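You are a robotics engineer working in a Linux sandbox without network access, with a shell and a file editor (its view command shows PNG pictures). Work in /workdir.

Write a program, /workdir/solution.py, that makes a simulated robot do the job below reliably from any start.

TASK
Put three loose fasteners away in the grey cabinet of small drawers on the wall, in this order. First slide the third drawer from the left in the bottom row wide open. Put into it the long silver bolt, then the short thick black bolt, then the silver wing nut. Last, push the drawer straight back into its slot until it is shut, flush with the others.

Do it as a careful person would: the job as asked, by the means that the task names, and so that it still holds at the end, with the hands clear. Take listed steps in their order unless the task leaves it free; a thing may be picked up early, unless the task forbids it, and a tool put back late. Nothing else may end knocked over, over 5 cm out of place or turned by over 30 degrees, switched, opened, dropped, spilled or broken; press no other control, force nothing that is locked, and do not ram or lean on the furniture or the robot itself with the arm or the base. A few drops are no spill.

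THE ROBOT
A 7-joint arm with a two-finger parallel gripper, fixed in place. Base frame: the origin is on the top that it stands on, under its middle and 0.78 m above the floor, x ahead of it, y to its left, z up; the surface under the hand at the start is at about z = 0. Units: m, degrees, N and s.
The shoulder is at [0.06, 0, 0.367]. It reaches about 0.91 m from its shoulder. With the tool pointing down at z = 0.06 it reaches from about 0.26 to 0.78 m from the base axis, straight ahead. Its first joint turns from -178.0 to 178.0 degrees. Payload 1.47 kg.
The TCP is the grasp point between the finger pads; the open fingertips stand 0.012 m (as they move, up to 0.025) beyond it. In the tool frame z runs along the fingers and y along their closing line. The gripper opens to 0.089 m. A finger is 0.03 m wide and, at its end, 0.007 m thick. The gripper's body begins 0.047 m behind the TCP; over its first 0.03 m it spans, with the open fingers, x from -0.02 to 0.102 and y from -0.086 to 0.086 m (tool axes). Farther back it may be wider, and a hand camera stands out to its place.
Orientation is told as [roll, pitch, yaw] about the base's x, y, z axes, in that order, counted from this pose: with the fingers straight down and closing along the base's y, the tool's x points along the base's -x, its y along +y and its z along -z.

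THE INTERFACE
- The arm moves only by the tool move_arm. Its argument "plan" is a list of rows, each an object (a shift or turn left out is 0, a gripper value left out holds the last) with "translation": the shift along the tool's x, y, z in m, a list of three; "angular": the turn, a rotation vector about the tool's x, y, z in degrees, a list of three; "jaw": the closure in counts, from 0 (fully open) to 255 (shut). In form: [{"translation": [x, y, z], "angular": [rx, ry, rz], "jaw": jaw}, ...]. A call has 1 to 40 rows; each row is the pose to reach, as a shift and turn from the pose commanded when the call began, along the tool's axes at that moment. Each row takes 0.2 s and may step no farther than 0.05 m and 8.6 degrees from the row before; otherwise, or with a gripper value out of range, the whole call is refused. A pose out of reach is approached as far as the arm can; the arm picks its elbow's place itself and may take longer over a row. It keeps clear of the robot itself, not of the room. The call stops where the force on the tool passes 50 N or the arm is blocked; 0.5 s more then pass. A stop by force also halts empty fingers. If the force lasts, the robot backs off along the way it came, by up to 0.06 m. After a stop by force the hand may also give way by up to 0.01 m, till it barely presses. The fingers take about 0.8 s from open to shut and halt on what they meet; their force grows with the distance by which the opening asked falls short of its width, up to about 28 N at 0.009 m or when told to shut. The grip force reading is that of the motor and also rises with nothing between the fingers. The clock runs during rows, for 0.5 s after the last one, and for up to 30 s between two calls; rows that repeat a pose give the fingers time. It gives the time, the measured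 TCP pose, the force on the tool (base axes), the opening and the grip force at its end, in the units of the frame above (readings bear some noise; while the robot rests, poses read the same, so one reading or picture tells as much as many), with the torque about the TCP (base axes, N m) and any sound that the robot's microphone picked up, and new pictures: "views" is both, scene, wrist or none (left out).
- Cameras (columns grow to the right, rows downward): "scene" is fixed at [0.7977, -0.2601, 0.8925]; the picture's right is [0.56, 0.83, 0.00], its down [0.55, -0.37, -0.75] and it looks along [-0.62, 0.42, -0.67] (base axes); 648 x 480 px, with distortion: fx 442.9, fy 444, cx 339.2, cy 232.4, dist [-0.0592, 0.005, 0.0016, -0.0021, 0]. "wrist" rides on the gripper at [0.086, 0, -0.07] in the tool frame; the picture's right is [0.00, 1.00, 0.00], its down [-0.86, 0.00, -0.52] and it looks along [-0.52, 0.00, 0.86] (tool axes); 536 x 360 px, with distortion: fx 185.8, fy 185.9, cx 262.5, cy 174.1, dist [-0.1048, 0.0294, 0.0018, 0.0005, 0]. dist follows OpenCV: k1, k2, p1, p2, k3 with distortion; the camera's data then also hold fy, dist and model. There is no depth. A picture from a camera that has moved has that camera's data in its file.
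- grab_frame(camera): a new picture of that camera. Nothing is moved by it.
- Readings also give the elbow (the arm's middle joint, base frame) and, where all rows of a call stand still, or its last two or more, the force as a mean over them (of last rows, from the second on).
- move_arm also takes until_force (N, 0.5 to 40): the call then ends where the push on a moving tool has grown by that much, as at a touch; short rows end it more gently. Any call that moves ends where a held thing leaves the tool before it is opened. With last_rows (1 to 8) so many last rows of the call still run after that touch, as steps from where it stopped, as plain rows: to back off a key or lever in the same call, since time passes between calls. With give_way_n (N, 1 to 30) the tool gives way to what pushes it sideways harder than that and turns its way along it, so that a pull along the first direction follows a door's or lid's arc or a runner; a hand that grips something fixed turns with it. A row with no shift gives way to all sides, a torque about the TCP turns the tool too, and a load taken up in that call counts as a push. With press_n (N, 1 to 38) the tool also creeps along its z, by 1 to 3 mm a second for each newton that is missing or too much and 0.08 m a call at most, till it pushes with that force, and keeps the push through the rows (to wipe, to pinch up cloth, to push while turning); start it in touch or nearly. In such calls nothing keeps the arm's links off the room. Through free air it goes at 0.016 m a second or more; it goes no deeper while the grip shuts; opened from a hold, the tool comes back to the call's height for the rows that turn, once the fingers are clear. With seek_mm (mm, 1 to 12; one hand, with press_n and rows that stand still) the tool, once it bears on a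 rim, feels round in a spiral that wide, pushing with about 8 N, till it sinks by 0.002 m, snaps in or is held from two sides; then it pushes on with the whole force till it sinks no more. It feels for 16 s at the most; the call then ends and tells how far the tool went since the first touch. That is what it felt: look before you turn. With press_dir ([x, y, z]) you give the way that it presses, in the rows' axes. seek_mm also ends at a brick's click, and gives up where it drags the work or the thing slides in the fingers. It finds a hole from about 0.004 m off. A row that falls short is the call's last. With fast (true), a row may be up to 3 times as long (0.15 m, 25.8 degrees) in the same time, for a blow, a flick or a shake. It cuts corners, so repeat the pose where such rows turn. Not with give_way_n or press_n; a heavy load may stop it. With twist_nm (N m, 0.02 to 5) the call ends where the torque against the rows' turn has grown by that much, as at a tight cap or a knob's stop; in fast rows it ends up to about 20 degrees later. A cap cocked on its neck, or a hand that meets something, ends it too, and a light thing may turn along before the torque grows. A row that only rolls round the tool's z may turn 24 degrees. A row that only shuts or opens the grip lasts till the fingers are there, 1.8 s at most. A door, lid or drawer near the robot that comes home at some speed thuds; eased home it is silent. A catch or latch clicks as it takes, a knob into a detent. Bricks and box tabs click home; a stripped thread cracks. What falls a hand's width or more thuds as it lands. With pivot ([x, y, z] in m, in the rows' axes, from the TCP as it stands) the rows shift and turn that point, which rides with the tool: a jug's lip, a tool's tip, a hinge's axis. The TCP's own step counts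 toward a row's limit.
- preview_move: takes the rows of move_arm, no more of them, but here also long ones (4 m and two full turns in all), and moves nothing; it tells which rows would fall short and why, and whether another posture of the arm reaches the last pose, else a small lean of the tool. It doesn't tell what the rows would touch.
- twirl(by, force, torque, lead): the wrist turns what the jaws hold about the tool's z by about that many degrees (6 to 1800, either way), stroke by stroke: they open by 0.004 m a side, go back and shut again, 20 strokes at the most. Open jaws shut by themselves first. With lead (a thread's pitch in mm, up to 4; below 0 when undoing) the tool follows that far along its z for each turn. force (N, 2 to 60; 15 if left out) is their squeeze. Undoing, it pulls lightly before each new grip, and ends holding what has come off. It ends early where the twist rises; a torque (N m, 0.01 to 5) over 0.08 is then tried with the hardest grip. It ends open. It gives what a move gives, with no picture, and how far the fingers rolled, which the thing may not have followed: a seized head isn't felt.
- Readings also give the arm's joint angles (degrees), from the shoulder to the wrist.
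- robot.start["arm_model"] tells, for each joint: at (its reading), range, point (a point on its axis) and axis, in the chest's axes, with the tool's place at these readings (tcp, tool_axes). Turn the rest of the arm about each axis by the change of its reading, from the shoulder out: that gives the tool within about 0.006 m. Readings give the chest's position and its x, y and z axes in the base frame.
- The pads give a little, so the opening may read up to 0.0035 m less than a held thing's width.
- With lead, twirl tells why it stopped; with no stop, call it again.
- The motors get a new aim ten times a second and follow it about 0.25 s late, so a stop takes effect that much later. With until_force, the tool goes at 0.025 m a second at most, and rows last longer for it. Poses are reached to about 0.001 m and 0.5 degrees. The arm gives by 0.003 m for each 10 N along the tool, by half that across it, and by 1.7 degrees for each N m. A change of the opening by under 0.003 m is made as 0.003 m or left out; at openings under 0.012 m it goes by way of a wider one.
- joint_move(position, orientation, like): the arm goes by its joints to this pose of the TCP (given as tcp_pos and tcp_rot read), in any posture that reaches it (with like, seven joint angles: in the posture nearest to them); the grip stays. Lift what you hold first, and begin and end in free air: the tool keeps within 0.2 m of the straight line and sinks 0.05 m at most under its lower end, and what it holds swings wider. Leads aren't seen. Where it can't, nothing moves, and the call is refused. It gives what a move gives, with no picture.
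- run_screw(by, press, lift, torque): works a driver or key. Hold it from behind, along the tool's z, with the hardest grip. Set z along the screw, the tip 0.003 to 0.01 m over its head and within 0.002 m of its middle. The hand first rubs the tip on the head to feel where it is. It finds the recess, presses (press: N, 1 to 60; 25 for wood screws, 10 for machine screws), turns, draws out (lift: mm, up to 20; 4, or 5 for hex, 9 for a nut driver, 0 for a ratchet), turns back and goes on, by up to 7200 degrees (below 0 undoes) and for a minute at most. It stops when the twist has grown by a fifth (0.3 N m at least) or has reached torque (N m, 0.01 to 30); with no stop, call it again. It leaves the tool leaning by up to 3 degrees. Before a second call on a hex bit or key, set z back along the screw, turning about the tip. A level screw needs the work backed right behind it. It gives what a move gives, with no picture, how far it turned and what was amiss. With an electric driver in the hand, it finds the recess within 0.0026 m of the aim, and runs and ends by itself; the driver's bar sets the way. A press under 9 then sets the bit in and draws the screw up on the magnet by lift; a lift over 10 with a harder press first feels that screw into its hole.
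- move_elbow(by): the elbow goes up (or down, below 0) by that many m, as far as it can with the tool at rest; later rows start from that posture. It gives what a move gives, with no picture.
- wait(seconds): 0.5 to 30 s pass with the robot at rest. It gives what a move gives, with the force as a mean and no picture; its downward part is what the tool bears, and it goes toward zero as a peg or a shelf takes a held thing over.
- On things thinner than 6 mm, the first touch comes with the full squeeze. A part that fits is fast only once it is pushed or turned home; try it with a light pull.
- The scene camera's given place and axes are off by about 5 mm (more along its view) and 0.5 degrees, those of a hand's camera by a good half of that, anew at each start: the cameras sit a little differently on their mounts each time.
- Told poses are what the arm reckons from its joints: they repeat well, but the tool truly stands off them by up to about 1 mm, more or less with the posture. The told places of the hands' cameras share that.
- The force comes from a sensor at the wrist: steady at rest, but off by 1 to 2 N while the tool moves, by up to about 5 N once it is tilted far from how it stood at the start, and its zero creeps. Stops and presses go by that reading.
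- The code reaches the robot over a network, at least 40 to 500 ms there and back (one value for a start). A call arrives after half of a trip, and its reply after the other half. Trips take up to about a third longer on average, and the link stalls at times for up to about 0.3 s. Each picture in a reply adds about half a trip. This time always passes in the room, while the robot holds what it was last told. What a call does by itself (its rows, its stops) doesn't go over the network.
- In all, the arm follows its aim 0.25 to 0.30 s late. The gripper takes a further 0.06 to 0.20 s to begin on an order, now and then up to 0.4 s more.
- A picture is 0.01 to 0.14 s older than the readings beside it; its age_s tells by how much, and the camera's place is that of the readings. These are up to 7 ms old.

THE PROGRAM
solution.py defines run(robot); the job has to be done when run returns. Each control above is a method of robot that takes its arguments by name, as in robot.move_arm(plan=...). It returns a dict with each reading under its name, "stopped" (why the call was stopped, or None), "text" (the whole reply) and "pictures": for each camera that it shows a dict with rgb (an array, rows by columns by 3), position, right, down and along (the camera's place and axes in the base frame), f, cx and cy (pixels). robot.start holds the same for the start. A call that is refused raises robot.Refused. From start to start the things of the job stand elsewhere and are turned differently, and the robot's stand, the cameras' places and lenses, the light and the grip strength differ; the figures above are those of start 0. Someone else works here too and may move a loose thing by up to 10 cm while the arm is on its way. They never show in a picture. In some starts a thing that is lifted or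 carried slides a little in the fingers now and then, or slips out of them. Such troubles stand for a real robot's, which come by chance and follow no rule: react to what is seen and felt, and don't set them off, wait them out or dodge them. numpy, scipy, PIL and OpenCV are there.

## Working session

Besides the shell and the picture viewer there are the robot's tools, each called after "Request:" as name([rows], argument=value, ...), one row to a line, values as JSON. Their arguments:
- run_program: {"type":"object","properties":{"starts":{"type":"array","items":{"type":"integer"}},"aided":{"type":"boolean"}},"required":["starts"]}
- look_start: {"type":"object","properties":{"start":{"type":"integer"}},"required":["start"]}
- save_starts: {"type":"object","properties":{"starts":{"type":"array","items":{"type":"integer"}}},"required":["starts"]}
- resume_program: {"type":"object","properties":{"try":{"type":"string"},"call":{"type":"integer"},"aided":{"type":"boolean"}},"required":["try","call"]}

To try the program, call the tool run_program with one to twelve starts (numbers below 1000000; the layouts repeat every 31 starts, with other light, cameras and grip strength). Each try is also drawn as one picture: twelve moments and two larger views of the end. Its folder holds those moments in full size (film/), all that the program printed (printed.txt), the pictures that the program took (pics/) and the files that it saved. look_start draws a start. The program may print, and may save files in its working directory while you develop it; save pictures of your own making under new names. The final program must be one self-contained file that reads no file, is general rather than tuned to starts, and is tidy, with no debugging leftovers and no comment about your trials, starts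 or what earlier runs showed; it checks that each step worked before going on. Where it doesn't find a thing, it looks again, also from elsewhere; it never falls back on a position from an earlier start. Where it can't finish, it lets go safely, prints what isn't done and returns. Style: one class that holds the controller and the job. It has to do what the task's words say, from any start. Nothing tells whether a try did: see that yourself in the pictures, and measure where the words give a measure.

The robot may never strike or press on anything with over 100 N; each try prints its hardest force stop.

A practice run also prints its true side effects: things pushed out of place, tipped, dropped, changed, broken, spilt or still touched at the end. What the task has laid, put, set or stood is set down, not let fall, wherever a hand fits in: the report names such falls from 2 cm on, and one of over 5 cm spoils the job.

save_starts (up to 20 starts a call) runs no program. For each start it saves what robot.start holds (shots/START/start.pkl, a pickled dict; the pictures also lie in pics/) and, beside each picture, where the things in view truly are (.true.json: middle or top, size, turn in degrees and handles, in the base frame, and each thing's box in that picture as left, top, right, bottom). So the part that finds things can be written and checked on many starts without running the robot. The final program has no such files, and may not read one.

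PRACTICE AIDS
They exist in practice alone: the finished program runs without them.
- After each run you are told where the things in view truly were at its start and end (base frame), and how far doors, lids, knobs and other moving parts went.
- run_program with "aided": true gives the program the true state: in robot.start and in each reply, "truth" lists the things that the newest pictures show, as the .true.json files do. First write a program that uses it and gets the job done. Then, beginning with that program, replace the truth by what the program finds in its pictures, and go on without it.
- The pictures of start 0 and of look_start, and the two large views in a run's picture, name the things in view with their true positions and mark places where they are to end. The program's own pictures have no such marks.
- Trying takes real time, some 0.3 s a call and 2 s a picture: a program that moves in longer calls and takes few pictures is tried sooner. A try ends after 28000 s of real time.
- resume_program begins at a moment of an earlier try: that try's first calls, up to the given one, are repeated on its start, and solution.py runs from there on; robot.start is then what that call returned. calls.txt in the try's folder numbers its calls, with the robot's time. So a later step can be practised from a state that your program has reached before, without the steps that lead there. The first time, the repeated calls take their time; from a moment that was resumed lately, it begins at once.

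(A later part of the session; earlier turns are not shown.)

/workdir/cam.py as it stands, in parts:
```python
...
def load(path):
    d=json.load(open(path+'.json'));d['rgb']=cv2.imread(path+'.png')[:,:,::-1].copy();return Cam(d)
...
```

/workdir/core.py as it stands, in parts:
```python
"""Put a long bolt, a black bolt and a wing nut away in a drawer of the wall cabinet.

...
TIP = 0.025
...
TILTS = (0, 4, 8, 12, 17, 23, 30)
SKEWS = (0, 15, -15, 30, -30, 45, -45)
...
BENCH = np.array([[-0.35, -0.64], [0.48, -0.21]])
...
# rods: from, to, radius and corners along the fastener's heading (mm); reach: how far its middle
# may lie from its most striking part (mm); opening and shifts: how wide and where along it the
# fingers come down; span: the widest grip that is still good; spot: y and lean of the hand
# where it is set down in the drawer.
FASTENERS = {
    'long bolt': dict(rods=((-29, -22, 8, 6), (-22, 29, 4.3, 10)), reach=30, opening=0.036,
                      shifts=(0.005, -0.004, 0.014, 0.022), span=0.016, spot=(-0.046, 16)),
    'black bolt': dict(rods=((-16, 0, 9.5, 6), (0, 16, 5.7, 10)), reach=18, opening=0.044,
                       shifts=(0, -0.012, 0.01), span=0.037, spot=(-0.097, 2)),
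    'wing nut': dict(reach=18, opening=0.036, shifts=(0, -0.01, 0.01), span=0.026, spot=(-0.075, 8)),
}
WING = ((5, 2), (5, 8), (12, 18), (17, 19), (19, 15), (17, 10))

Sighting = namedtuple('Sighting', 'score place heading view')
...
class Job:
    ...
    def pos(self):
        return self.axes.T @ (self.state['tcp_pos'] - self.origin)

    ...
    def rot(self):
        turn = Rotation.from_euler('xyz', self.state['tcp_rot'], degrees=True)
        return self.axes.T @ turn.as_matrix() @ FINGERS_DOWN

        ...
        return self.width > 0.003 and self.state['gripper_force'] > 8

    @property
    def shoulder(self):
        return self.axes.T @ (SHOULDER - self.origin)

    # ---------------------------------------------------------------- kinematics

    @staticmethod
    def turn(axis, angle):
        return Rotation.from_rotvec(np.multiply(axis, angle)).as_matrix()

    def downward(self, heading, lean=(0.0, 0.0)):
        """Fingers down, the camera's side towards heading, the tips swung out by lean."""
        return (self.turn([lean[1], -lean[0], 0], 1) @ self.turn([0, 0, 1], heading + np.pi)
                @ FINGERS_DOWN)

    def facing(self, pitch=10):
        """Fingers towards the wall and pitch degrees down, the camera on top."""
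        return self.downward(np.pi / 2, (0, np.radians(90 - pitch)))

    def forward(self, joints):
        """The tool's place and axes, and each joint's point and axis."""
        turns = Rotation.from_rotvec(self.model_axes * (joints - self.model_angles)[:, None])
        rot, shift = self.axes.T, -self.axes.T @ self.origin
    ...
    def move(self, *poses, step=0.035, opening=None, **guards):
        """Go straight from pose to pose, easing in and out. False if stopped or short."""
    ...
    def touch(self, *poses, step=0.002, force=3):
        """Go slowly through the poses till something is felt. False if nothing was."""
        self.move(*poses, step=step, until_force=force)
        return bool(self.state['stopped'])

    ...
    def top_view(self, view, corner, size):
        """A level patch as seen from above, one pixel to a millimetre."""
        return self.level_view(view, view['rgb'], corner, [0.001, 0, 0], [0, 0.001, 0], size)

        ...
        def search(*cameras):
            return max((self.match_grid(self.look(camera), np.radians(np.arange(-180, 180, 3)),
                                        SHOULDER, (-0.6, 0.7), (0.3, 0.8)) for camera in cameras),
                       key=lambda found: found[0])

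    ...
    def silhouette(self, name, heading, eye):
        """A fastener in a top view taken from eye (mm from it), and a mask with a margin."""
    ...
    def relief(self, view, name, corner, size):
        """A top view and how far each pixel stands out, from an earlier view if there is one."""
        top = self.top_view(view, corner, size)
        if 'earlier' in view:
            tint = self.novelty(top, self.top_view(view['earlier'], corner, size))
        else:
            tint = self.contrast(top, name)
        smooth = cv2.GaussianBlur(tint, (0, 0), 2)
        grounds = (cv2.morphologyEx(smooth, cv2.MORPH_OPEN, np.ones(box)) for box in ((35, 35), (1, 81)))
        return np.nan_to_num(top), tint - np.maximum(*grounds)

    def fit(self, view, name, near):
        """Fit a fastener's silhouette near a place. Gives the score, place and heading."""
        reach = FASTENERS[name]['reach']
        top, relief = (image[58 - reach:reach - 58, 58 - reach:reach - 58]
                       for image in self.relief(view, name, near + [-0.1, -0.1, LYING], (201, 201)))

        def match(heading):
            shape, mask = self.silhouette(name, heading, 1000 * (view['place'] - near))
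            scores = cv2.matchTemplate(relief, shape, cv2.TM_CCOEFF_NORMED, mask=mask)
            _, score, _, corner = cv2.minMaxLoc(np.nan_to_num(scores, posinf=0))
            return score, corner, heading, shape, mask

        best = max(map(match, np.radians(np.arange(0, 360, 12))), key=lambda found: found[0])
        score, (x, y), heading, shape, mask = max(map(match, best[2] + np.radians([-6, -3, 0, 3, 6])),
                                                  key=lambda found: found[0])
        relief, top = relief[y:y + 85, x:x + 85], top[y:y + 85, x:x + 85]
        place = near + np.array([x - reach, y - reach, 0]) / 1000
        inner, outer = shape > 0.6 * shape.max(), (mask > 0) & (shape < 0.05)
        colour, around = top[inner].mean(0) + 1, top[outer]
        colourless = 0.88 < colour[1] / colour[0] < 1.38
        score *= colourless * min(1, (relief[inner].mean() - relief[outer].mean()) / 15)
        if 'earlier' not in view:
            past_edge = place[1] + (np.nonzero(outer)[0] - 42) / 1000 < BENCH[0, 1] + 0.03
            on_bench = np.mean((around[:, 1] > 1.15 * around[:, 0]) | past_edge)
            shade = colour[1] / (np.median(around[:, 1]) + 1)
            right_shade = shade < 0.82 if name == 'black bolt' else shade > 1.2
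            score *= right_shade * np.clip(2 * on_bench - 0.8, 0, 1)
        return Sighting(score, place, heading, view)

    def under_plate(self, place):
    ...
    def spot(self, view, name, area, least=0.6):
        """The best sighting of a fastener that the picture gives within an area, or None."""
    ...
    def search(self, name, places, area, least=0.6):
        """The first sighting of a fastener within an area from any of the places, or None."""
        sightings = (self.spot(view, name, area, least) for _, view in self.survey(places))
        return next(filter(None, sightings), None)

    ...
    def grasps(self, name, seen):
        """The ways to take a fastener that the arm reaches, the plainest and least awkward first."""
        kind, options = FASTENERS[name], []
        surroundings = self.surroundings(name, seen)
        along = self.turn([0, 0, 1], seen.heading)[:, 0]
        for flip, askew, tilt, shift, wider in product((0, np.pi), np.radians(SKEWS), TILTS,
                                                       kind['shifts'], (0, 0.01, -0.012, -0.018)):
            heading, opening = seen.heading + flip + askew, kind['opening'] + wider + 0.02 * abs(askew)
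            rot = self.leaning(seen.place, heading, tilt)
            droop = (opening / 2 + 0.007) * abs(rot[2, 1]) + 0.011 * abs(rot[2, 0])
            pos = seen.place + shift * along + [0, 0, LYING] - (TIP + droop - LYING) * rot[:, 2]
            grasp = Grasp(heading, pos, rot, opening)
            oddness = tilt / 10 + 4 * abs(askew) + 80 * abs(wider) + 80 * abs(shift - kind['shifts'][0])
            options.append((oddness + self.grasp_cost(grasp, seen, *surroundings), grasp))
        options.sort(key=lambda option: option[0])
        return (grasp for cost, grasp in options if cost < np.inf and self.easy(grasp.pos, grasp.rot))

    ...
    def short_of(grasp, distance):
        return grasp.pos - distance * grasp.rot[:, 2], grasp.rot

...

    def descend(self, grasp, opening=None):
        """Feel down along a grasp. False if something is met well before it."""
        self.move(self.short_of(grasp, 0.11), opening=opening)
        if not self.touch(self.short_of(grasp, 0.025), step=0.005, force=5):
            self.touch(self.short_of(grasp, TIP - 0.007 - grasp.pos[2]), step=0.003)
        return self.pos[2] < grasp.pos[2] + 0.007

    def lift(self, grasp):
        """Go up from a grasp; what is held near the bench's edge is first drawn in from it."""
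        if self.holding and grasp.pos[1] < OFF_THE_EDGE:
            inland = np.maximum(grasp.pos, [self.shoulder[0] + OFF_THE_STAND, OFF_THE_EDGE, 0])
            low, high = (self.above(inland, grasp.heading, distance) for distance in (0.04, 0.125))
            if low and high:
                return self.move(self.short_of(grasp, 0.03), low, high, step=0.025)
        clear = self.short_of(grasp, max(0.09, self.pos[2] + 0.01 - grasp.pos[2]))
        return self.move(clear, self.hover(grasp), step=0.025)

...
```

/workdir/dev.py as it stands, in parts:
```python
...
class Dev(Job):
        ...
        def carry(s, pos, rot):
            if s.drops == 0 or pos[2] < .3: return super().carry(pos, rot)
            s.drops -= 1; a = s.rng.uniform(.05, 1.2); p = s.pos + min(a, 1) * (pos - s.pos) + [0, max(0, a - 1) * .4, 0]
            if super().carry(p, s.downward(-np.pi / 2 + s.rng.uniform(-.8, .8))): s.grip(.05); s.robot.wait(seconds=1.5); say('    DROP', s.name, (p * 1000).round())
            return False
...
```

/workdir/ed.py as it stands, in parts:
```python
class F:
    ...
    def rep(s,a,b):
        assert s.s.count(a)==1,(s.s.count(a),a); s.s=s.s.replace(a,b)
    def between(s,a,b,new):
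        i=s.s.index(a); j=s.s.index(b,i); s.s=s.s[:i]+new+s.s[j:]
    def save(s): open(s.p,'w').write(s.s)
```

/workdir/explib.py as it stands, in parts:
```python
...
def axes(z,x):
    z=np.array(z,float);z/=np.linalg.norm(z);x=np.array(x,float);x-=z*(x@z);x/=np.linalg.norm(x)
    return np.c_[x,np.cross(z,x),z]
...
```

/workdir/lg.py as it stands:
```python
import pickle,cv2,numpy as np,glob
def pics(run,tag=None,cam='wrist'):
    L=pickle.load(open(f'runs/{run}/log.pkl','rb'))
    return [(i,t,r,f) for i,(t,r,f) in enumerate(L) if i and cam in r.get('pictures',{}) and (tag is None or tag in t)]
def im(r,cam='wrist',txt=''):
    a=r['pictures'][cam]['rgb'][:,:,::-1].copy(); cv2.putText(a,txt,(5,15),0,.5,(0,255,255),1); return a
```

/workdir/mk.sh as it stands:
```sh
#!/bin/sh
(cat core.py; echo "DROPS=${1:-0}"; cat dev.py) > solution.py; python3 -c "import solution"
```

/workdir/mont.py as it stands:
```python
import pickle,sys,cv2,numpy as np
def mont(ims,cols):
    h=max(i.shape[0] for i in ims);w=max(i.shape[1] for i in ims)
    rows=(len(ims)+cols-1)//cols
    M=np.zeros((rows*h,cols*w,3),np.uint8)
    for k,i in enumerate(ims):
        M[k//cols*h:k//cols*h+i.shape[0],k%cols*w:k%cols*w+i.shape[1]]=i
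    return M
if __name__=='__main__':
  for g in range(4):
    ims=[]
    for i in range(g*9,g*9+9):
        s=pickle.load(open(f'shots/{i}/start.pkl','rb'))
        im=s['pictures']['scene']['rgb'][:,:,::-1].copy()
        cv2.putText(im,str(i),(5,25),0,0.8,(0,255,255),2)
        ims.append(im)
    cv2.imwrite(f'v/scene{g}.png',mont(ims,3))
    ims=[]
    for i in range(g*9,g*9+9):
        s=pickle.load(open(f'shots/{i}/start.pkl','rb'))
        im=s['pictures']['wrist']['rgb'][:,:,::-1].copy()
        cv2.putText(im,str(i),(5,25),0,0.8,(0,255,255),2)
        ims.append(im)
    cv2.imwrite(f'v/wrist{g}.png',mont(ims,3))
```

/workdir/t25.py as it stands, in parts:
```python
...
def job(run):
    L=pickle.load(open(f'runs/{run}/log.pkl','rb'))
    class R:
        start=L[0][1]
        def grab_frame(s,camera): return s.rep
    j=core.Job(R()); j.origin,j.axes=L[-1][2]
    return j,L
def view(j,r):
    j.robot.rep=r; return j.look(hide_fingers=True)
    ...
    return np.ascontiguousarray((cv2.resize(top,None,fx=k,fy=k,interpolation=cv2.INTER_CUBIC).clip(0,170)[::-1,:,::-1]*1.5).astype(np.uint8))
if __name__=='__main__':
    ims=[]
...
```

View /workdir/v/a.png

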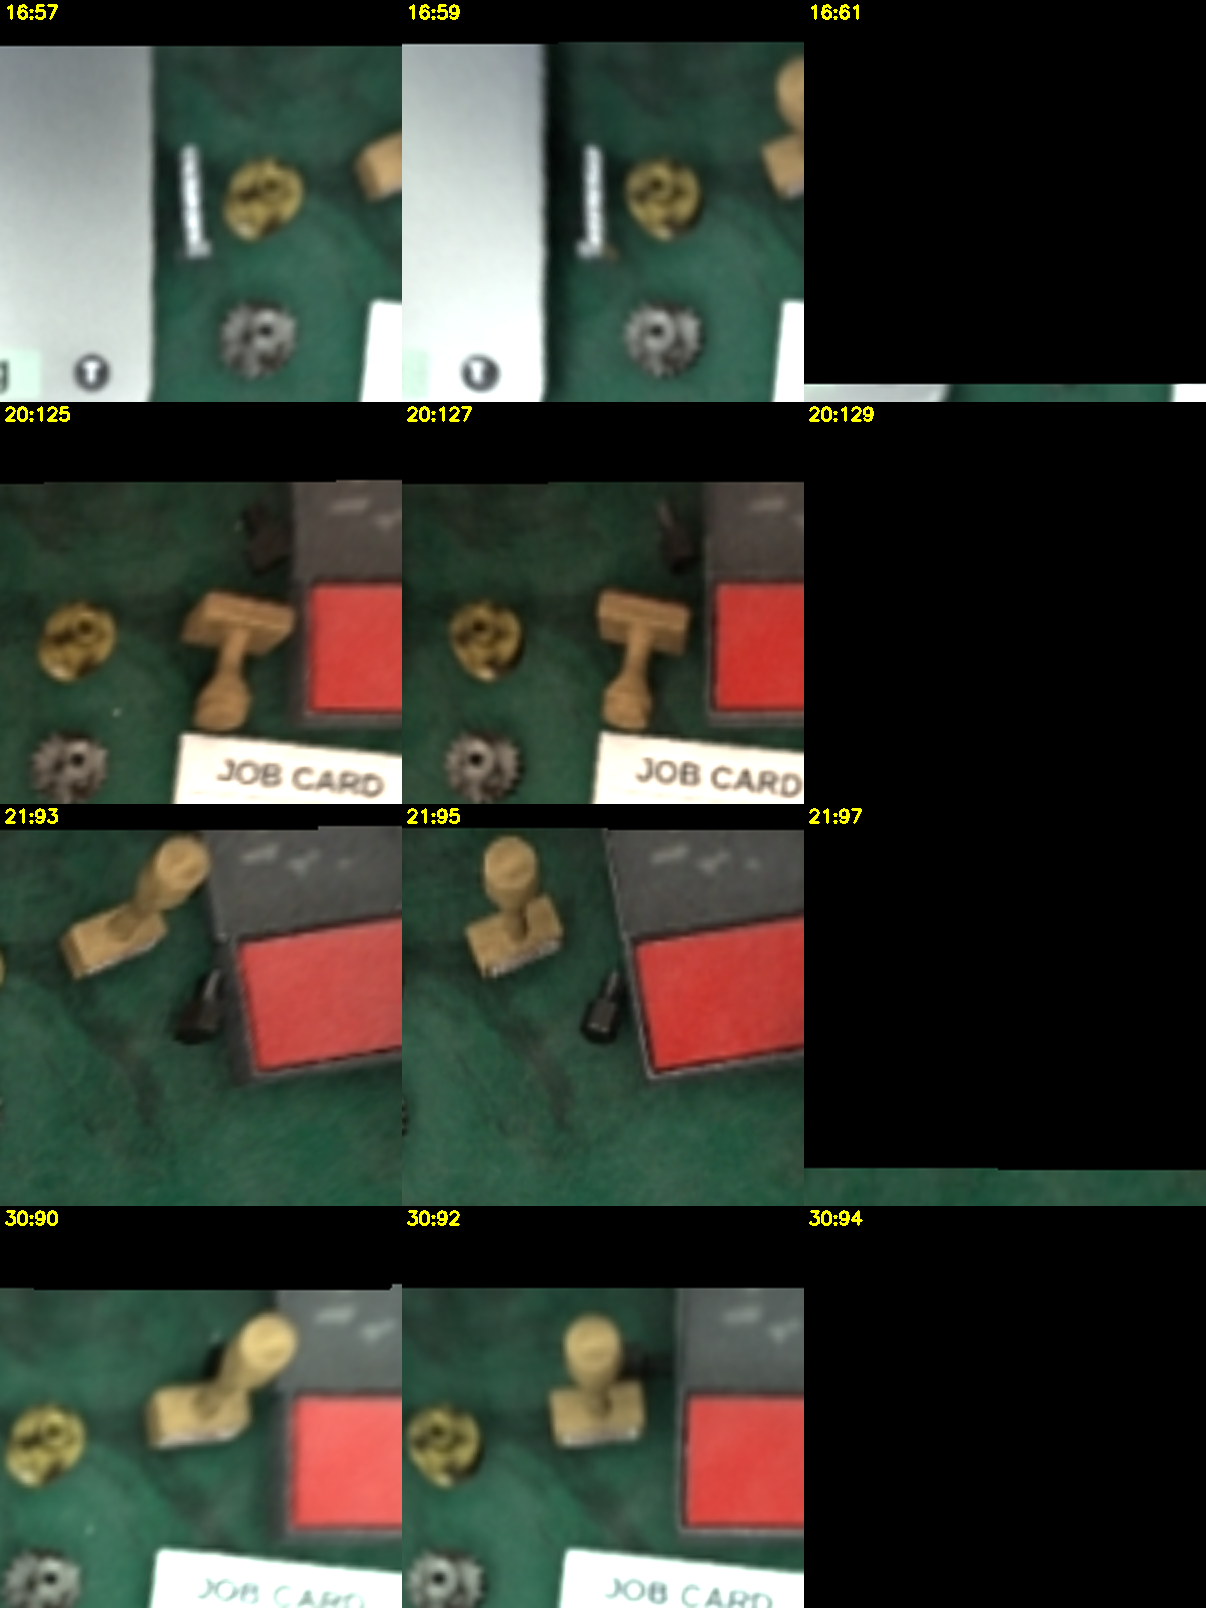

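```bash
cd /workdir; cat > t47.py <<'E'
# collect change-mode cases: (run, name, views with earlier, true pose)
from t25 import *
import glob,re
cases=[]
for run in sorted(glob.glob('runs/0*')):
    try: T=open(run+'/dev.txt').read().split('\n')
    except Exception: continue
    if not any('CHANGE' in l for l in T): continue
    try: j,L=job(run[5:])
    except Exception as e: print(run,e); continue
    ov=[(i,r) for i,(t,r,f) in enumerate(L) if i and r.get('pictures') and t=='' ][:3]
    if len(ov)<3: print(run,'no ov'); continue
    OV=[view(j,r) for i,r in ov]
    n=0; last=None; refused=0; picks=0
    for l in T:
        m=re.match(r'\s*(\d+) ',l)
        if m: n=int(m[1]); refused+='REFUSED' in l
        if 'DROP' in l: picks=0
        if 'PICK' in l: picks+=1
        if 'CHANGE' in l:
            name=' '.join(l.split()[1:3]); t=re.search(r"\[\('.*?', (\[.*?\]), (-?\d+), (\d+)",l)
            if not t: continue
            key=(name,tuple(np.round(np.array(eval(t[1]))/6)))
            if key==last: continue
            last=key
            P=[r for i,(tg,r,f) in enumerate(L) if 0<i<=n+1-refused and r.get('pictures') and 'search_changes' in tg][-3:]
            V=[view(j,r) for r in P]
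            V=[dict(v,earlier=min(OV,key=lambda o:np.linalg.norm(o['place']-v['place']))) for v in V]
            cases.append(dict(run=run[5:],n=n,name=name,views=V,true=np.array(eval(t[1]))/1e3,h=int(t[2]),tilt=int(t[3]),frame=(j.origin,j.axes),start={k:v for k,v in L[0][1].items() if k!='pictures'},picks=picks))
pickle.dump(cases,open('cases.pkl','wb')); print(len(cases))
E
python3 t47.py; cat > t48.py <<'E'
from t25 import *
import sys
from multiprocessing import Pool
C=pickle.load(open('cases.pkl','rb'))
def mk(c):
    class R: start=c['start']
    j=core.Job(R()); j.origin,j.axes=c['frame']; N=list(core.FASTENERS); j.loose=N[N.index(c['name']):]; return j
def one(k):
    c=C[k]; j=mk(c); out=[]
    for v in c['views']:
        s=j.spot(v,c['name'],core.BENCH,least=.45)
        if not s: out.append('-'); continue
        shape,mask=j.silhouette(c['name'],s.heading,1000*(v['place']-s.place)); top=np.nan_to_num(j.top_view(v,s.place+[-.042,-.042,.008],(85,85)))
        col=top[shape>.6*shape.max()].mean(0); W=np.nan_to_num(j.top_view(v,np.r_[core.BENCH[0],0],(830,430))); b=np.median(W[W[...,1]>1.15*W[...,0]],axis=0)
        e=(s.place-c['true'])[:2]*1e3; k2=180 if c['name']=='wing nut' else 360
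        out.append('%s%.2f e%d,%d dh%d sh%.2f g%.2f b%.2f'%('*' if np.linalg.norm(e)>15 else '',s.score,*e,(np.degrees(s.heading)-c['h']+k2/2)%k2-k2/2,col[1]/b[1],col[1]/col[0],col[2]/col[1]))
    return '%d %s:%d %s %s t%d p%d | '%(k,c['run'].replace('start',''),c['n'],c['name'][0],(c['true']*1e3).astype(int),c['tilt'],c['picks'])+' | '.join(out)
if __name__=='__main__':
    for l in Pool(4).map(one,range(len(C))): print(l)
E
nproc; time python3 t48.py
```

```text
runs/013_start13 [Errno 2] No such file or directory: 'runs/013_start13/log.pkl'
runs/013_start14 [Errno 2] No such file or directory: 'runs/013_start14/log.pkl'
runs/013_start15 [Errno 2] No such file or directory: 'runs/013_start15/log.pkl'
runs/015_start26 [Errno 2] No such file or directory: 'runs/015_start26/log.pkl'
runs/015_start28 [Errno 2] No such file or directory: 'runs/015_start28/log.pkl'
runs/015_start29 [Errno 2] No such file or directory: 'runs/015_start29/log.pkl'
runs/015_start31 [Errno 2] No such file or directory: 'runs/015_start31/log.pkl'
runs/015_start32 [Errno 2] No such file or directory: 'runs/015_start32/log.pkl'
runs/015_start33 [Errno 2] No such file or directory: 'runs/015_start33/log.pkl'
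27
2
0 016_26:84 l [  98 -203    6] t119 p0 | - | *0.72 e-13,-12 dh-6 sh1.38 g1.04 b0.94 | -
1 016_26:216 b [ 138 -163    8] t60 p0 | - | - | -
2 016_3:59 l [  88 -171    8] t60 p0 | - | - | -
3 016_33:69 l [   2 -243    8] t60 p0 | 0.94 e1,0 dh-6 sh1.78 g0.99 b0.93 | 0.90 e0,0 dh0 sh1.72 g0.99 b0.94 | -
4 016_6:59 l [  90 -159    5] t172 p0 | - | - | -
5 028_179:100 l [   7 -357    8] t60 p5 | 0.92 e0,-1 dh-3 sh2.08 g1.03 b0.92 | 0.90 e-2,-2 dh0 sh2.14 g1.03 b0.92 | 0.96 e-1,-2 dh0 sh2.18 g1.04 b0.92
6 028_179:123 l [  10 -359    8] t60 p6 | 0.91 e0,-1 dh-2 sh2.05 g1.03 b0.92 | 0.92 e-2,-2 dh1 sh2.26 g1.03 b0.92 | 0.97 e-1,-2 dh-2 sh2.13 g1.03 b0.91
7 030_158:127 w [ 171 -344   12] t0 p0 | 0.81 e-1,-1 dh4 sh2.16 g1.04 b0.94 | 0.81 e0,1 dh-8 sh2.07 g1.04 b0.93 | 0.78 e0,-3 dh-11 sh2.11 g1.04 b0.93
8 030_16:60 l [  16 -238    7] t60 p0 | 0.87 e-3,0 dh5 sh1.66 g1.10 b0.99 | 0.92 e-4,0 dh2 sh1.51 g1.09 b0.99 | -
9 030_17:57 l [  64 -245    9] t37 p0 | 0.85 e2,6 dh0 sh1.68 g1.01 b0.92 | 0.90 e2,4 dh-6 sh1.79 g1.00 b0.93 | -
10 030_17:79 l [  60 -231    8] t60 p1 | 0.88 e1,0 dh-6 sh1.87 g1.02 b0.95 | 0.91 e3,1 dh-6 sh1.77 g1.01 b0.94 | -
11 030_17:126 b [ 134 -226    8] t60 p0 | 0.74 e0,3 dh-3 sh0.50 g1.08 b0.83 | 0.83 e2,4 dh-3 sh0.47 g1.10 b0.83 | -
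12 030_17:172 w [ 103 -326    6] t90 p0 | 0.59 e-3,9 dh-41 sh2.04 g1.01 b0.93 | 0.65 e-5,3 dh37 sh2.38 g1.02 b0.96 | 0.55 e-3,-13 dh37 sh1.81 g1.04 b0.91
13 030_173:98 b [  56 -268    8] t120 p0 | 0.76 e-2,1 dh-17 sh0.47 g1.13 b0.73 | 0.83 e5,1 dh-8 sh0.50 g1.08 b0.75 | -
14 030_173:141 w [ 221 -524    5] t114 p2 | - | - | 0.68 e-4,5 dh-5 sh1.15 g1.11 b0.84
15 030_173:166 w [  86 -275    5] t114 p0 | 0.67 e-4,-3 dh-26 sh1.27 g1.06 b0.86 | 0.75 e3,-3 dh-14 sh1.19 g1.06 b0.86 | *0.48 e-297,-78 dh-86 sh0.59 g1.30 b0.73
16 030_173:188 w [  89 -309    6] t90 p1 | 0.67 e0,9 dh26 sh2.45 g0.99 b0.91 | 0.71 e3,8 dh-49 sh2.16 g1.00 b0.90 | -
17 030_179:70 l [-155 -363    8] t60 p1 | 0.67 e0,-2 dh-3 sh2.54 g1.02 b0.93 | *0.60 e2,-17 dh161 sh1.58 g1.10 b0.89 | 0.66 e0,-3 dh-3 sh1.83 g1.05 b0.90
18 030_179:162 b [  16 -314    8] t0 p0 | 0.80 e0,-4 dh160 sh0.47 g1.14 b0.79 | 0.78 e5,0 dh1 sh0.51 g1.17 b0.79 | -
19 030_20:60 l [  95 -199    9] t0 p0 | - | 0.65 e0,-3 dh175 sh1.28 g0.98 b0.89 | -
20 030_20:82 l [  89 -203    8] t51 p1 | - | 0.72 e-3,5 dh7 sh1.51 g0.97 b0.90 | -
21 030_20:128 b [ 145 -184    8] t120 p0 | *0.48 e-92,-69 dh84 sh1.01 g1.00 b0.62 | - | -
22 030_20:174 w [ 239 -166    9] t114 p0 | *0.55 e-136,-55 dh59 sh0.47 g1.23 b0.65 | - | -
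23 030_21:96 b [ 167 -247    8] t60 p0 | 0.77 e3,0 dh-6 sh0.48 g1.02 b0.86 | 0.66 e6,-1 dh18 sh0.47 g1.14 b0.86 | -
24 030_21:190 w [  0 -90 241] t0 p4 | *0.64 e176,-147 dh-63 sh0.64 g0.99 b0.93 | *0.59 e176,-162 dh3 sh0.36 g1.24 b0.78 | *0.63 e186,-398 dh-60 sh3.01 g1.05 b0.92
25 030_25:132 w [-60 -96   6] t90 p0 | - | - | -
26 030_30:93 b [ 146 -193    8] t60 p0 | *0.51 e-16,-39 dh-162 sh1.33 g0.93 b0.76 | *0.70 e-7,-38 dh3 sh1.09 g0.96 b0.74 | -
real	0m49.737s
user	1m32.942s
sys	0m2.573s
```

```bash
cd /workdir; grep -E "^ ?(169|17[0-5]) " runs/030_start173/dev.txt | cut -c1-260; grep -E "^ ?(54[0-6]) " runs/030_start20/dev.txt | cut -c1-200; grep -h "pick>grip" runs/0*/dev.txt | grep -v " g[0-9] " | sed -E 's/.*F \[(.*)\] (w[0-9.-]+).*/\1 \2/' | awk '{f=sqrt($1*$1+$2*$2+$3*$3); if (f>5) print int(f),$4}' | sort -n | tr '\n' ';'; echo;  grep -E "^ ?(5[89]|6[0-6]) |PICK" runs/030_start17/dev.txt | sed -n 2,9p | cut -c1-160; grep -E "CH " runs/030_start17/dev.txt | head -3 | cut -c1-200;  grep -E "CHANGE " runs/030_start17/dev.txt | head -1 | cut -c1-200; grep -E "CHANGE " runs/030_start20/dev.txt | head -1 | cut -c1-200
```

```text
170 pick>descend             m t380 [  84.4 -278.   135.7] F [0.2 0.2 0. ] w46.0 [-23   8   3 145  -1  28  19] g0  
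171 pick>descend             m t385 [  85.1 -277.7   50.2] F [ 0.1  0.2 -0.1] w46.0 [-23  24   2 143  -2  13  20] g0  
172 pick>descend             m t388 [  84.7 -278.4   23.6] F [0.4 0.  0.5] w46.0 [-22  29   1 142  -2   9  20] g0 stopped in row 11: TOUCH 
173 pick>pick                m t390 [  85.4 -277.5   25.8] F [0.4 0.2 0.1] w46.0 [-22  29   1 142  -2   9  20] g0  
174 pick>grip                m t391 [  87.  -276.8   30.7] F [1.3 0.  5.1] w14.0 [-22  28   1 142  -2  10  20] g29 stopped in row 1: the force on the tool passed its limit at 50 N (the readings are from after the stop) 
175 pick>lift                m t393 [  83.3 -293.6  119.3] F [0.4 0.3 0.1] w0.0 [-24  10   1 146  -1  24  17] g23 stopped in row 5: the held thing left the tool 
541 pick>descend             m t802 [-190.9 -345.4  137.1] F [1.  0.  0.2] w50.8 [ 58 -22   0 175  -1  31  59] g0  
542 pick>descend             m t806 [-193.2 -350.6   52.5] F [0.6 0.3 0.7] w50.8 [ 58   8   1 174   2   2  56] g0  
543 pick>descend             m t810 [-194.1 -351.3   25. ] F [0.7 0.3 2.2] w50.8 [ 57  19   2 172   2  -7  56] g0 stopped in row 12: TOUCH 
544 pick>pick                m t811 [-194.4 -351.7   27. ] F [1.1 0.5 0.4] w50.8 [ 57  18   1 172   2  -6  56] g0  
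545 pick>grip                m t812 [-194.9 -352.    28.5] F [ 0.  -0.4  3.3] w8.0 [ 57  17   1 172   3  -6  56] g0 stopped in row 1: the force on the tool passed its limit at 50 N (the readings are f
546 pick>grip                m t814 [-194.7 -351.3   27.4] F [0.8 0.2 0.5] w51.1 [ 57  18   2 172   3  -6  56] g0  
5 w0.0;5 w14.0;5 w6.6;6 w9.6;7 w0.0;8 w0.0;17 w0.0;
 59 approach                 j t126 [  74.9 -349.9  150.2] F [-0.2  0.1  0.5] w88.7 [ 20  17   3 128  -2  35   3] g0  
    PICK long bolt [  75. -219.   25.] 21 open 52
 61 pick>descend             m t129 [  74.8 -218.3  134.8] F [-0.2  0.2  0.1] w52.0 [ 33  28   3 113  -3  39  17] g0  
 62 pick>descend             m t134 [  75.2 -218.9   50. ] F [0.  0.  0.4] w52.0 [ 33  40   3 112  -3  29  17] g0  
 63 pick>descend             m t136 [  75.6 -219.8   22.9] F [ 0.2 -0.   0.7] w52.0 [ 33  44   2 110  -4  26  18] g0 stopped in row 12: TOUCH 
 64 pick>pick                m t138 [  75.2 -219.4   26.1] F [ 0.1 -0.   0. ] w52.0 [ 33  43   2 111  -4  26  18] g0  
 65 pick>grip                m t139 [  75.  -218.9   26.2] F [0.3 0.1 0.4] w9.5 [ 34  43   2 111  -4  26  18] g25  
 66 pick>lift                m t141 [  74.8 -232.4  118.1] F [-0.1  0.3  0.3] w0.0 [ 32  29   3 115  -3  36  16] g21 stopped in row 5: the held thing left the t
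 10 open_drawer              m t35 [  0.5 -49.4 264.2] F [-0.9 -0.7 -0.2] w0.0 [  38   22    0  125  119   61 -152] g19 stopped in row 12: TOUCH 
 16 open_drawer              m t48 [  -0.  -156.5  264.5] F [ 4.9  1.4 -0.5] w55.5 [  30   14   -6  137  108   71 -152] g25 stopped in row 10: TOUCH 
    REACH True tilt 0 clear 0.152
    CHANGE long bolt [  66. -239.    0.] err side -2.0 along -5.9 dh -6 [('bolt', [64, -245, 9], 72, 37)]
    CHANGE long bolt [  95. -202.    0.] err side 0.0 along 2.8 dh 175 [('bolt', [95, -199, 9], 80, 0)]
```

```bash
cd /workdir; cat > t49.py <<'E'
from t25 import *
for run in ('030_start17','030_start20','030_start30'):
    j,L=job(run); last=None; print(run)
    for i,(t,r,f) in enumerate(L[:260]):
        for o in r.get('truth',[]):
            if 'stamp' in o['name']:
                k=(tuple(((j.axes.T@(np.array(o['centre'])-j.origin))*500).round()*2),round(o.get('tilt',0)))
                if k!=last: print('  ',i,t,np.array(k[0]),k[1]); last=k
                seen=i
E
python3 t49.py; cat > edit11.py <<'E'
from ed import F
f=F('core.py')
# shade test also among the clutter
f.rep('''    @staticmethod
    def contrast(top, name):
        """How far each pixel of a top view is black, or silver, rather than green like the bench."""
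        green = top[..., 1] > 1.15 * top[..., 0]
        bench = np.median(top[green], axis=0) if green.any() else np.full(3, 50, np.float32)
''','''    @staticmethod
    def bench_colour(image):
        green = image[..., 1] > 1.15 * image[..., 0]
        return np.median(image[green], axis=0) if green.any() else np.full(3, 50, np.float32)

    def contrast(self, top, name):
        """How far each pixel of a top view is black, or silver, rather than green like the bench."""
        bench = self.bench_colour(top)
''')
f.rep('''        if 'earlier' not in view:
            past_edge = place[1] + (np.nonzero(outer)[0] - 42) / 1000 < BENCH[0, 1] + 0.03
            on_bench = np.mean((around[:, 1] > 1.15 * around[:, 0]) | past_edge)
            shade = colour[1] / (np.median(around[:, 1]) + 1)
            right_shade = shade < 0.82 if name == 'black bolt' else shade > 1.2
            score *= right_shade * np.clip(2 * on_bench - 0.8, 0, 1)
        return Sighting(score, place, heading, view)
''','''        if 'earlier' in view:
            ground, silver = self.bench_colour(view['rgb'][::8, ::8])[1], 0.95
        else:
            ground, silver = np.median(around[:, 1]), 1.2
            past_edge = place[1] + (np.nonzero(outer)[0] - 42) / 1000 < BENCH[0, 1] + 0.03
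            on_bench = np.mean((around[:, 1] > 1.15 * around[:, 0]) | past_edge)
            score *= np.clip(2 * on_bench - 0.8, 0, 1)
        shade = colour[1] / (ground + 1)
        right_shade = shade < 0.82 if name == 'black bolt' else shade > silver
        return Sighting(score * right_shade, place, heading, view)
''')
# lengthwise grasp of the black bolt
f.rep('''# may lie from its most striking part (mm); opening and shifts: how wide and where along it the
# fingers come down; span: the widest grip that is still good; spot: y and lean of the hand
# where it is set down in the drawer.''','''# may lie from its most striking part (mm); ways, opening and shifts: how turned to it, how wide
# and where along it the fingers come down; span: the widest grip that is still good; spot: y and
# lean of the hand where it is set down in the drawer.''')
f.between("FASTENERS = {","WING = ",'''FASTENERS = {
    'long bolt': dict(rods=((-29, -22, 8, 6), (-22, 29, 4.3, 10)), reach=30, ways=(0, 180),
                      opening=0.036, shifts=(0.005, -0.004, 0.014, 0.022), span=0.016, spot=(-0.046, 16)),
    'black bolt': dict(rods=((-16, 0, 9.5, 6), (0, 16, 5.7, 10)), reach=18, ways=(0, 180, 90, 270),
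                       opening=0.044, shifts=(0, -0.012, 0.01), span=0.037, spot=(-0.097, 2)),
    'wing nut': dict(reach=18, ways=(0, 180), opening=0.036, shifts=(0, -0.01, 0.01), span=0.026,
                     spot=(-0.075, 8)),
}
''')
f.rep('''        along = self.turn([0, 0, 1], seen.heading)[:, 0]
        for flip, askew, tilt, shift, wider in product((0, np.pi), np.radians(SKEWS), TILTS,
                                                       kind['shifts'], (0, 0.01, -0.012, -0.018)):
            heading, opening = seen.heading + flip + askew, kind['opening'] + wider + 0.02 * abs(askew)
''','''        for way, askew, tilt, shift, wider in product(np.radians(kind['ways']), np.radians(SKEWS), TILTS,
                                                      kind['shifts'], (0, 0.01, -0.012, -0.018)):
            heading, opening = seen.heading + way + askew, kind['opening'] + wider + 0.02 * abs(askew)
            along = self.turn([0, 0, 1], seen.heading + way % np.pi)[:, 0]
''')
f.rep('''            oddness = tilt / 10 + 4 * abs(askew) + 80 * abs(wider) + 80 * abs(shift - kind['shifts'][0])
''','''            oddness = (2.5 * abs(np.sin(way)) + 4 * abs(askew) + tilt / 10
                       + 80 * abs(wider) + 80 * abs(shift - kind['shifts'][0]))
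''')
f.between("    def descend(self","    def lift(self",'''    def descend(self, grasp, opening=None):
        """Feel down along a grasp, or a little aside if a finger lands on something. False if blocked."""
        self.move(self.short_of(grasp, 0.11), opening=opening)
        if self.touch(self.short_of(grasp, 0.025), step=0.005, force=5):
            return False
        for aside in (0, 0.003, -0.003, 0.006, -0.006):
            beside = grasp._replace(pos=grasp.pos + aside * grasp.rot[:, 1])
            if aside:
                self.move((self.pos - 0.008 * grasp.rot[:, 2], grasp.rot), self.short_of(beside, 0.025))
            self.touch(self.short_of(beside, TIP - 0.007 - grasp.pos[2]), step=0.003)
            if self.pos[2] < grasp.pos[2] + 0.007:
                return True
        return False

''')
f.save()
E
cat ed.py; cp core.py core_v7a.py; python3 edit11.py; grep -n "^WING\|def lift\|def descend" core.py; python3 t48.py | cut -c1-150 | grep -n '\*\|- | - | -'
```

```text
030_start17
   16 open_drawer [ 122. -214.   32.] 0
   115 approach>search [ 180. -188.   20.] 98
030_start20
   19 open_drawer [ 122. -214.   32.] 0
   46 carry>grip [ 128. -214.   32.] 0
   68 pick>grip [ 128. -208.   32.] 0
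   90 pick>grip [ 136. -202.   32.] 0
   117 approach>search [ 124. -256.   12.] 88
   182 pick>grip [ 130. -262.   12.] 88
030_start30
   18 open_drawer [ 122. -212.   32.] 0
   82 approach>search [ 122. -218.   32.] 0
   179 pick>descend [ 122. -216.   32.] 1
   180 pick>lift [ 122. -218.   32.] 0
   222 pick>grip [ 132. -222.   32.] 3
   223 pick>lift [ 104. -252.   32.] 0
class F:
    def __init__(s,p): s.p=p; s.s=open(p).read()
    def rep(s,a,b):
        assert s.s.count(a)==1,(s.s.count(a),a); s.s=s.s.replace(a,b)
    def between(s,a,b,new):
        i=s.s.index(a); j=s.s.index(b,i); s.s=s.s[:i]+new+s.s[j:]
    def save(s): open(s.p,'w').write(s.s)
55:WING = ((5, 2), (5, 8), (12, 18), (17, 19), (19, 15), (17, 10))
665:    def descend(self, grasp, opening=None):
679:    def lift(self, grasp):
1:0 016_26:84 l [  98 -203    6] t119 p0 | - | *0.72 e-13,-12 dh-6 sh1.38 g1.04 b0.94 | -
2:1 016_26:216 b [ 138 -163    8] t60 p0 | - | - | -
3:2 016_3:59 l [  88 -171    8] t60 p0 | - | - | -
5:4 016_6:59 l [  90 -159    5] t172 p0 | - | - | -
18:17 030_179:70 l [-155 -363    8] t60 p1 | 0.67 e0,-2 dh-3 sh2.54 g1.02 b0.93 | *0.60 e2,-17 dh161 sh1.58 g1.10 b0.89 | 0.66 e0,-3 dh-3 sh1.83 g1.05 b0
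22:21 030_20:128 b [ 145 -184    8] t120 p0 | - | - | -
23:22 030_20:174 w [ 239 -166    9] t114 p0 | - | - | -
25:24 030_21:190 w [  0 -90 241] t0 p4 | *0.58 e273,-289 dh-90 sh2.10 g1.14 b0.89 | *0.58 e273,-292 dh-90 sh2.87 g1.05 b0.92 | *0.63 e186,-398 dh-60 sh3.
26:25 030_25:132 w [-60 -96   6] t90 p0 | - | - | -
27:26 030_30:93 b [ 146 -193    8] t60 p0 | - | - | -
```

```bash
cd /workdir; cat > solution.py <<'E'
def run(robot):
    k=('time_s','tcp_pos','tcp_rot','contact_force','width','gripper_force','stopped')
    print([robot.start[x] for x in k if x in robot.start])
    r=robot.move_arm(plan=[{'jaw':255}],give_way_n=10)
    print([r[x] for x in k]); print(r['text'].split('\n')[-1])
E
```

```text
(no output)
```

Request:
resume_program(try="030_start173", call=173)

```text
start 173: the program ran to its end; ended at 388 s after 1 calls; force stops 0; side effects: none; picture: runs/031_start173/film.png
truly, at the start (base frame, m): bottom third small parts cabinet drawer middle [0.615, 0.165, 0.249], slid to 0.0 (shut 0.0, open 0.125); bolt middle [0.021, -0.197, 0.009], turned 148.0 degrees; bottom third small parts cabinet drawer inside top [0.616, 0.166, 0.232], turned -45.0 degrees; black bolt middle [0.266, -0.418, 0.008], turned 8.0 degrees; wing nut middle [0.328, -0.418, 0.01], turned 118.0 degrees
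truly, at the end (base frame, m): bottom third small parts cabinet drawer middle [0.528, 0.078, 0.249], slid to 0.123 (shut 0.0, open 0.125); wing nut middle [0.329, -0.449, 0.005], turned -76.0 degrees; steel gear middle [0.384, -0.131, 0.009], turned -43.0 degrees; brass pulley middle [0.435, -0.081, 0.011], turned -45.0 degrees; inspection stamp middle [0.502, -0.12, 0.031], turned -22.0 degrees; job card middle [0.453, -0.233, 0.001], turned -51.0 degrees; ink pad middle [0.573, -0.184, 0.008], turned -45.0 degrees; digital scale middle [0.331, 0.015, 0.009], turned -46.0 degrees; soap cup middle [0.66, -0.228, 0.035], turned -57.0 degrees; ultrasonic bath middle [0.638, -0.012, 0.09], turned -45.0 degrees; measuring jug middle [0.589, -0.347, 0.065], turned -95.0 degrees; bath lid middle [0.638, -0.012, 0.196], turned -45.0 degrees; counting bin middle [0.46, 0.177, 0.029], turned 45.0 degrees; aluminium blank middle [0.28, 0.144, 0.006], turned -72.0 degrees; bottom right small parts cabinet drawer middle [0.683, 0.096, 0.249], slid to 0.0 (shut 0.0, open 0.125); bench lamp middle [0.796, -0.215, 0.228], turned -53.0 degrees
truly, parts that move: bottom third small parts cabinet drawer slides from 0 (shut) to 125 (open) mm: 0 at the start, 0 to 124.6 on the way, 123 at the end; top second small parts cabinet drawer slides from 0 (shut) to 125 (open) mm: 0 at the start, 0 to 0 on the way, 0 at the end; top third small parts cabinet drawer slides from 0 (shut) to 125 (open) mm: 0 at the start, 0 to 0 on the way, 0 at the end; top left small parts cabinet drawer slides from 0 (shut) to 125 (open) mm: 0 at the start, 0 to 0 on the way, 0 at the end; top right small parts cabinet drawer slides from 0 (shut) to 125 (open) mm: 0 at the start, 0 to 0 on the way, 0 at the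 end; second second small parts cabinet drawer slides from 0 (shut) to 125 (open) mm: 0 at the start, 0 to 0 on the way, 0 at the end; second third small parts cabinet drawer slides from 0 (shut) to 125 (open) mm: 0 at the start, 0 to 0 on the way, 0 at the end; second left small parts cabinet drawer slides from 0 (shut) to 125 (open) mm: 0 at the start, 0 to 0 on the way, 0 at the end
[386.6, [0.4303, -0.1402, 0.0262], [-0.1, -0.1, 141.2], [0.3, 0.0, -0.1], 0.046, 0.0, None]
[388.2, [0.4303, -0.1402, 0.0261], [-0.1, -0.1, 140.8], [0.4, 0.0, 0.0], 0.0, 23.1, None]
chest axes: [[1.0, 0.0, 0.0], [0.0, 1.0, 0.0], [0.0, 0.0, 1.0]]
```

```bash
cd /workdir; cat > solution.py <<'E'
def run(robot):
    k=('time_s','tcp_pos','tcp_rot','contact_force','width','gripper_force','stopped')
    r=robot.move_arm(plan=[{'jaw':90}]); print([r[x] for x in k])
    r=robot.move_arm(plan=[{'translation':[0,0,.002*i]} for i in range(1,9)],until_force=3); print([r[x] for x in k])
    r=robot.move_arm(plan=[{'jaw':255}],give_way_n=10); print([r[x] for x in k])
    r=robot.move_arm(plan=[{'jaw':90}]); print([r[x] for x in k])
    r=robot.move_arm(plan=[{'translation':[0,0,.002*i]} for i in range(1,9)],until_force=3); print([r[x] for x in k])
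    r=robot.move_arm(plan=[{'jaw':255}]); print([r[x] for x in k])
E
```

```text
(no output)
```

Request:
resume_program(try="030_start173", call=173)

```text
start 173: the program ran to its end; ended at 397 s after 6 calls; force stops 1, the hardest at 50 N; side effects: none; picture: runs/032_start173/film.png
truly, at the start (base frame, m): bottom third small parts cabinet drawer middle [0.615, 0.165, 0.249], slid to 0.0 (shut 0.0, open 0.125); bolt middle [0.021, -0.197, 0.009], turned 148.0 degrees; bottom third small parts cabinet drawer inside top [0.616, 0.166, 0.232], turned -45.0 degrees; black bolt middle [0.266, -0.418, 0.008], turned 8.0 degrees; wing nut middle [0.328, -0.418, 0.01], turned 118.0 degrees
truly, at the end (base frame, m): bottom third small parts cabinet drawer middle [0.528, 0.078, 0.249], slid to 0.123 (shut 0.0, open 0.125); wing nut middle [0.329, -0.449, 0.005], turned -76.0 degrees; steel gear middle [0.384, -0.131, 0.009], turned -43.0 degrees; brass pulley middle [0.435, -0.081, 0.011], turned -45.0 degrees; inspection stamp middle [0.502, -0.12, 0.031], turned -22.0 degrees; job card middle [0.453, -0.233, 0.001], turned -51.0 degrees; ink pad middle [0.573, -0.184, 0.008], turned -45.0 degrees; ultrasonic bath timer knob middle [0.594, -0.105, 0.032], turned to 0.0 degrees (shut 0.0, open 270.0); digital scale middle [0.331, 0.015, 0.009], turned -46.0 degrees; soap cup middle [0.66, -0.228, 0.035], turned -57.0 degrees; ultrasonic bath middle [0.638, -0.012, 0.09], turned -45.0 degrees; measuring jug middle [0.589, -0.347, 0.065], turned -95.0 degrees; bath lid middle [0.638, -0.012, 0.196], turned -45.0 degrees; counting bin middle [0.46, 0.177, 0.029], turned 45.0 degrees; aluminium blank middle [0.28, 0.144, 0.006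], turned -72.0 degrees; bottom right small parts cabinet drawer middle [0.683, 0.096, 0.249], slid to 0.0 (shut 0.0, open 0.125)
truly, parts that move: bottom third small parts cabinet drawer slides from 0 (shut) to 125 (open) mm: 0 at the start, 0 to 123 on the way, 123 at the end; ultrasonic bath timer knob turns from 0 (shut) to 270 (open) degrees: 0 at the start, 0 to 0 on the way, 0 at the end; bottom right small parts cabinet drawer slides from 0 (shut) to 125 (open) mm: 0 at the start, 0 to 0 on the way, 0 at the end
[388.0, [0.4303, -0.1402, 0.0261], [-0.1, -0.2, 140.9], [0.4, 0.0, 0.0], 0.0572, 0.0, None]
[389.7, [0.4307, -0.1403, 0.0219], [-0.1, -0.1, 140.8], [-0.1, -0.2, 0.6], 0.0572, 0.8, "stopped in row 4: the force on the tool changed by as much as was asked; the commanded pose now lies on the row's line, as far along as the tool got"]
[391.5, [0.4294, -0.1395, 0.0248], [0.1, 0.0, 140.8], [0.5, 0.0, 0.1], 0.0, 22.6, 'stopped in row 1: the force on the tool passed its limit at 50 N (the readings are from after the stop); the commanded pose is now the measured one']
[393.4, [0.4303, -0.1402, 0.0253], [0.0, 0.0, 140.8], [0.4, 0.1, 0.2], 0.058, 0.0, None]
[395.1, [0.4305, -0.1404, 0.0217], [0.0, 0.0, 140.8], [0.5, -0.3, 0.5], 0.058, 0.1, "stopped in row 4: the force on the tool changed by as much as was asked; the commanded pose now lies on the row's line, as far along as the tool got"]
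[397.1, [0.4299, -0.1395, 0.0248], [0.1, -0.1, 140.8], [0.3, 0.2, 0.0], 0.0, 22.4, 'stopped in row 1: the held thing left the tool; the commanded pose is now the measured one']
```

```bash
cd /workdir; sed -i 's/a = s.rng.uniform(.05, 1.2)/a = s.rng.uniform(.45, .9)/' dev.py; ./mk.sh "(1,1,1)"
```

```text
(no output)
```

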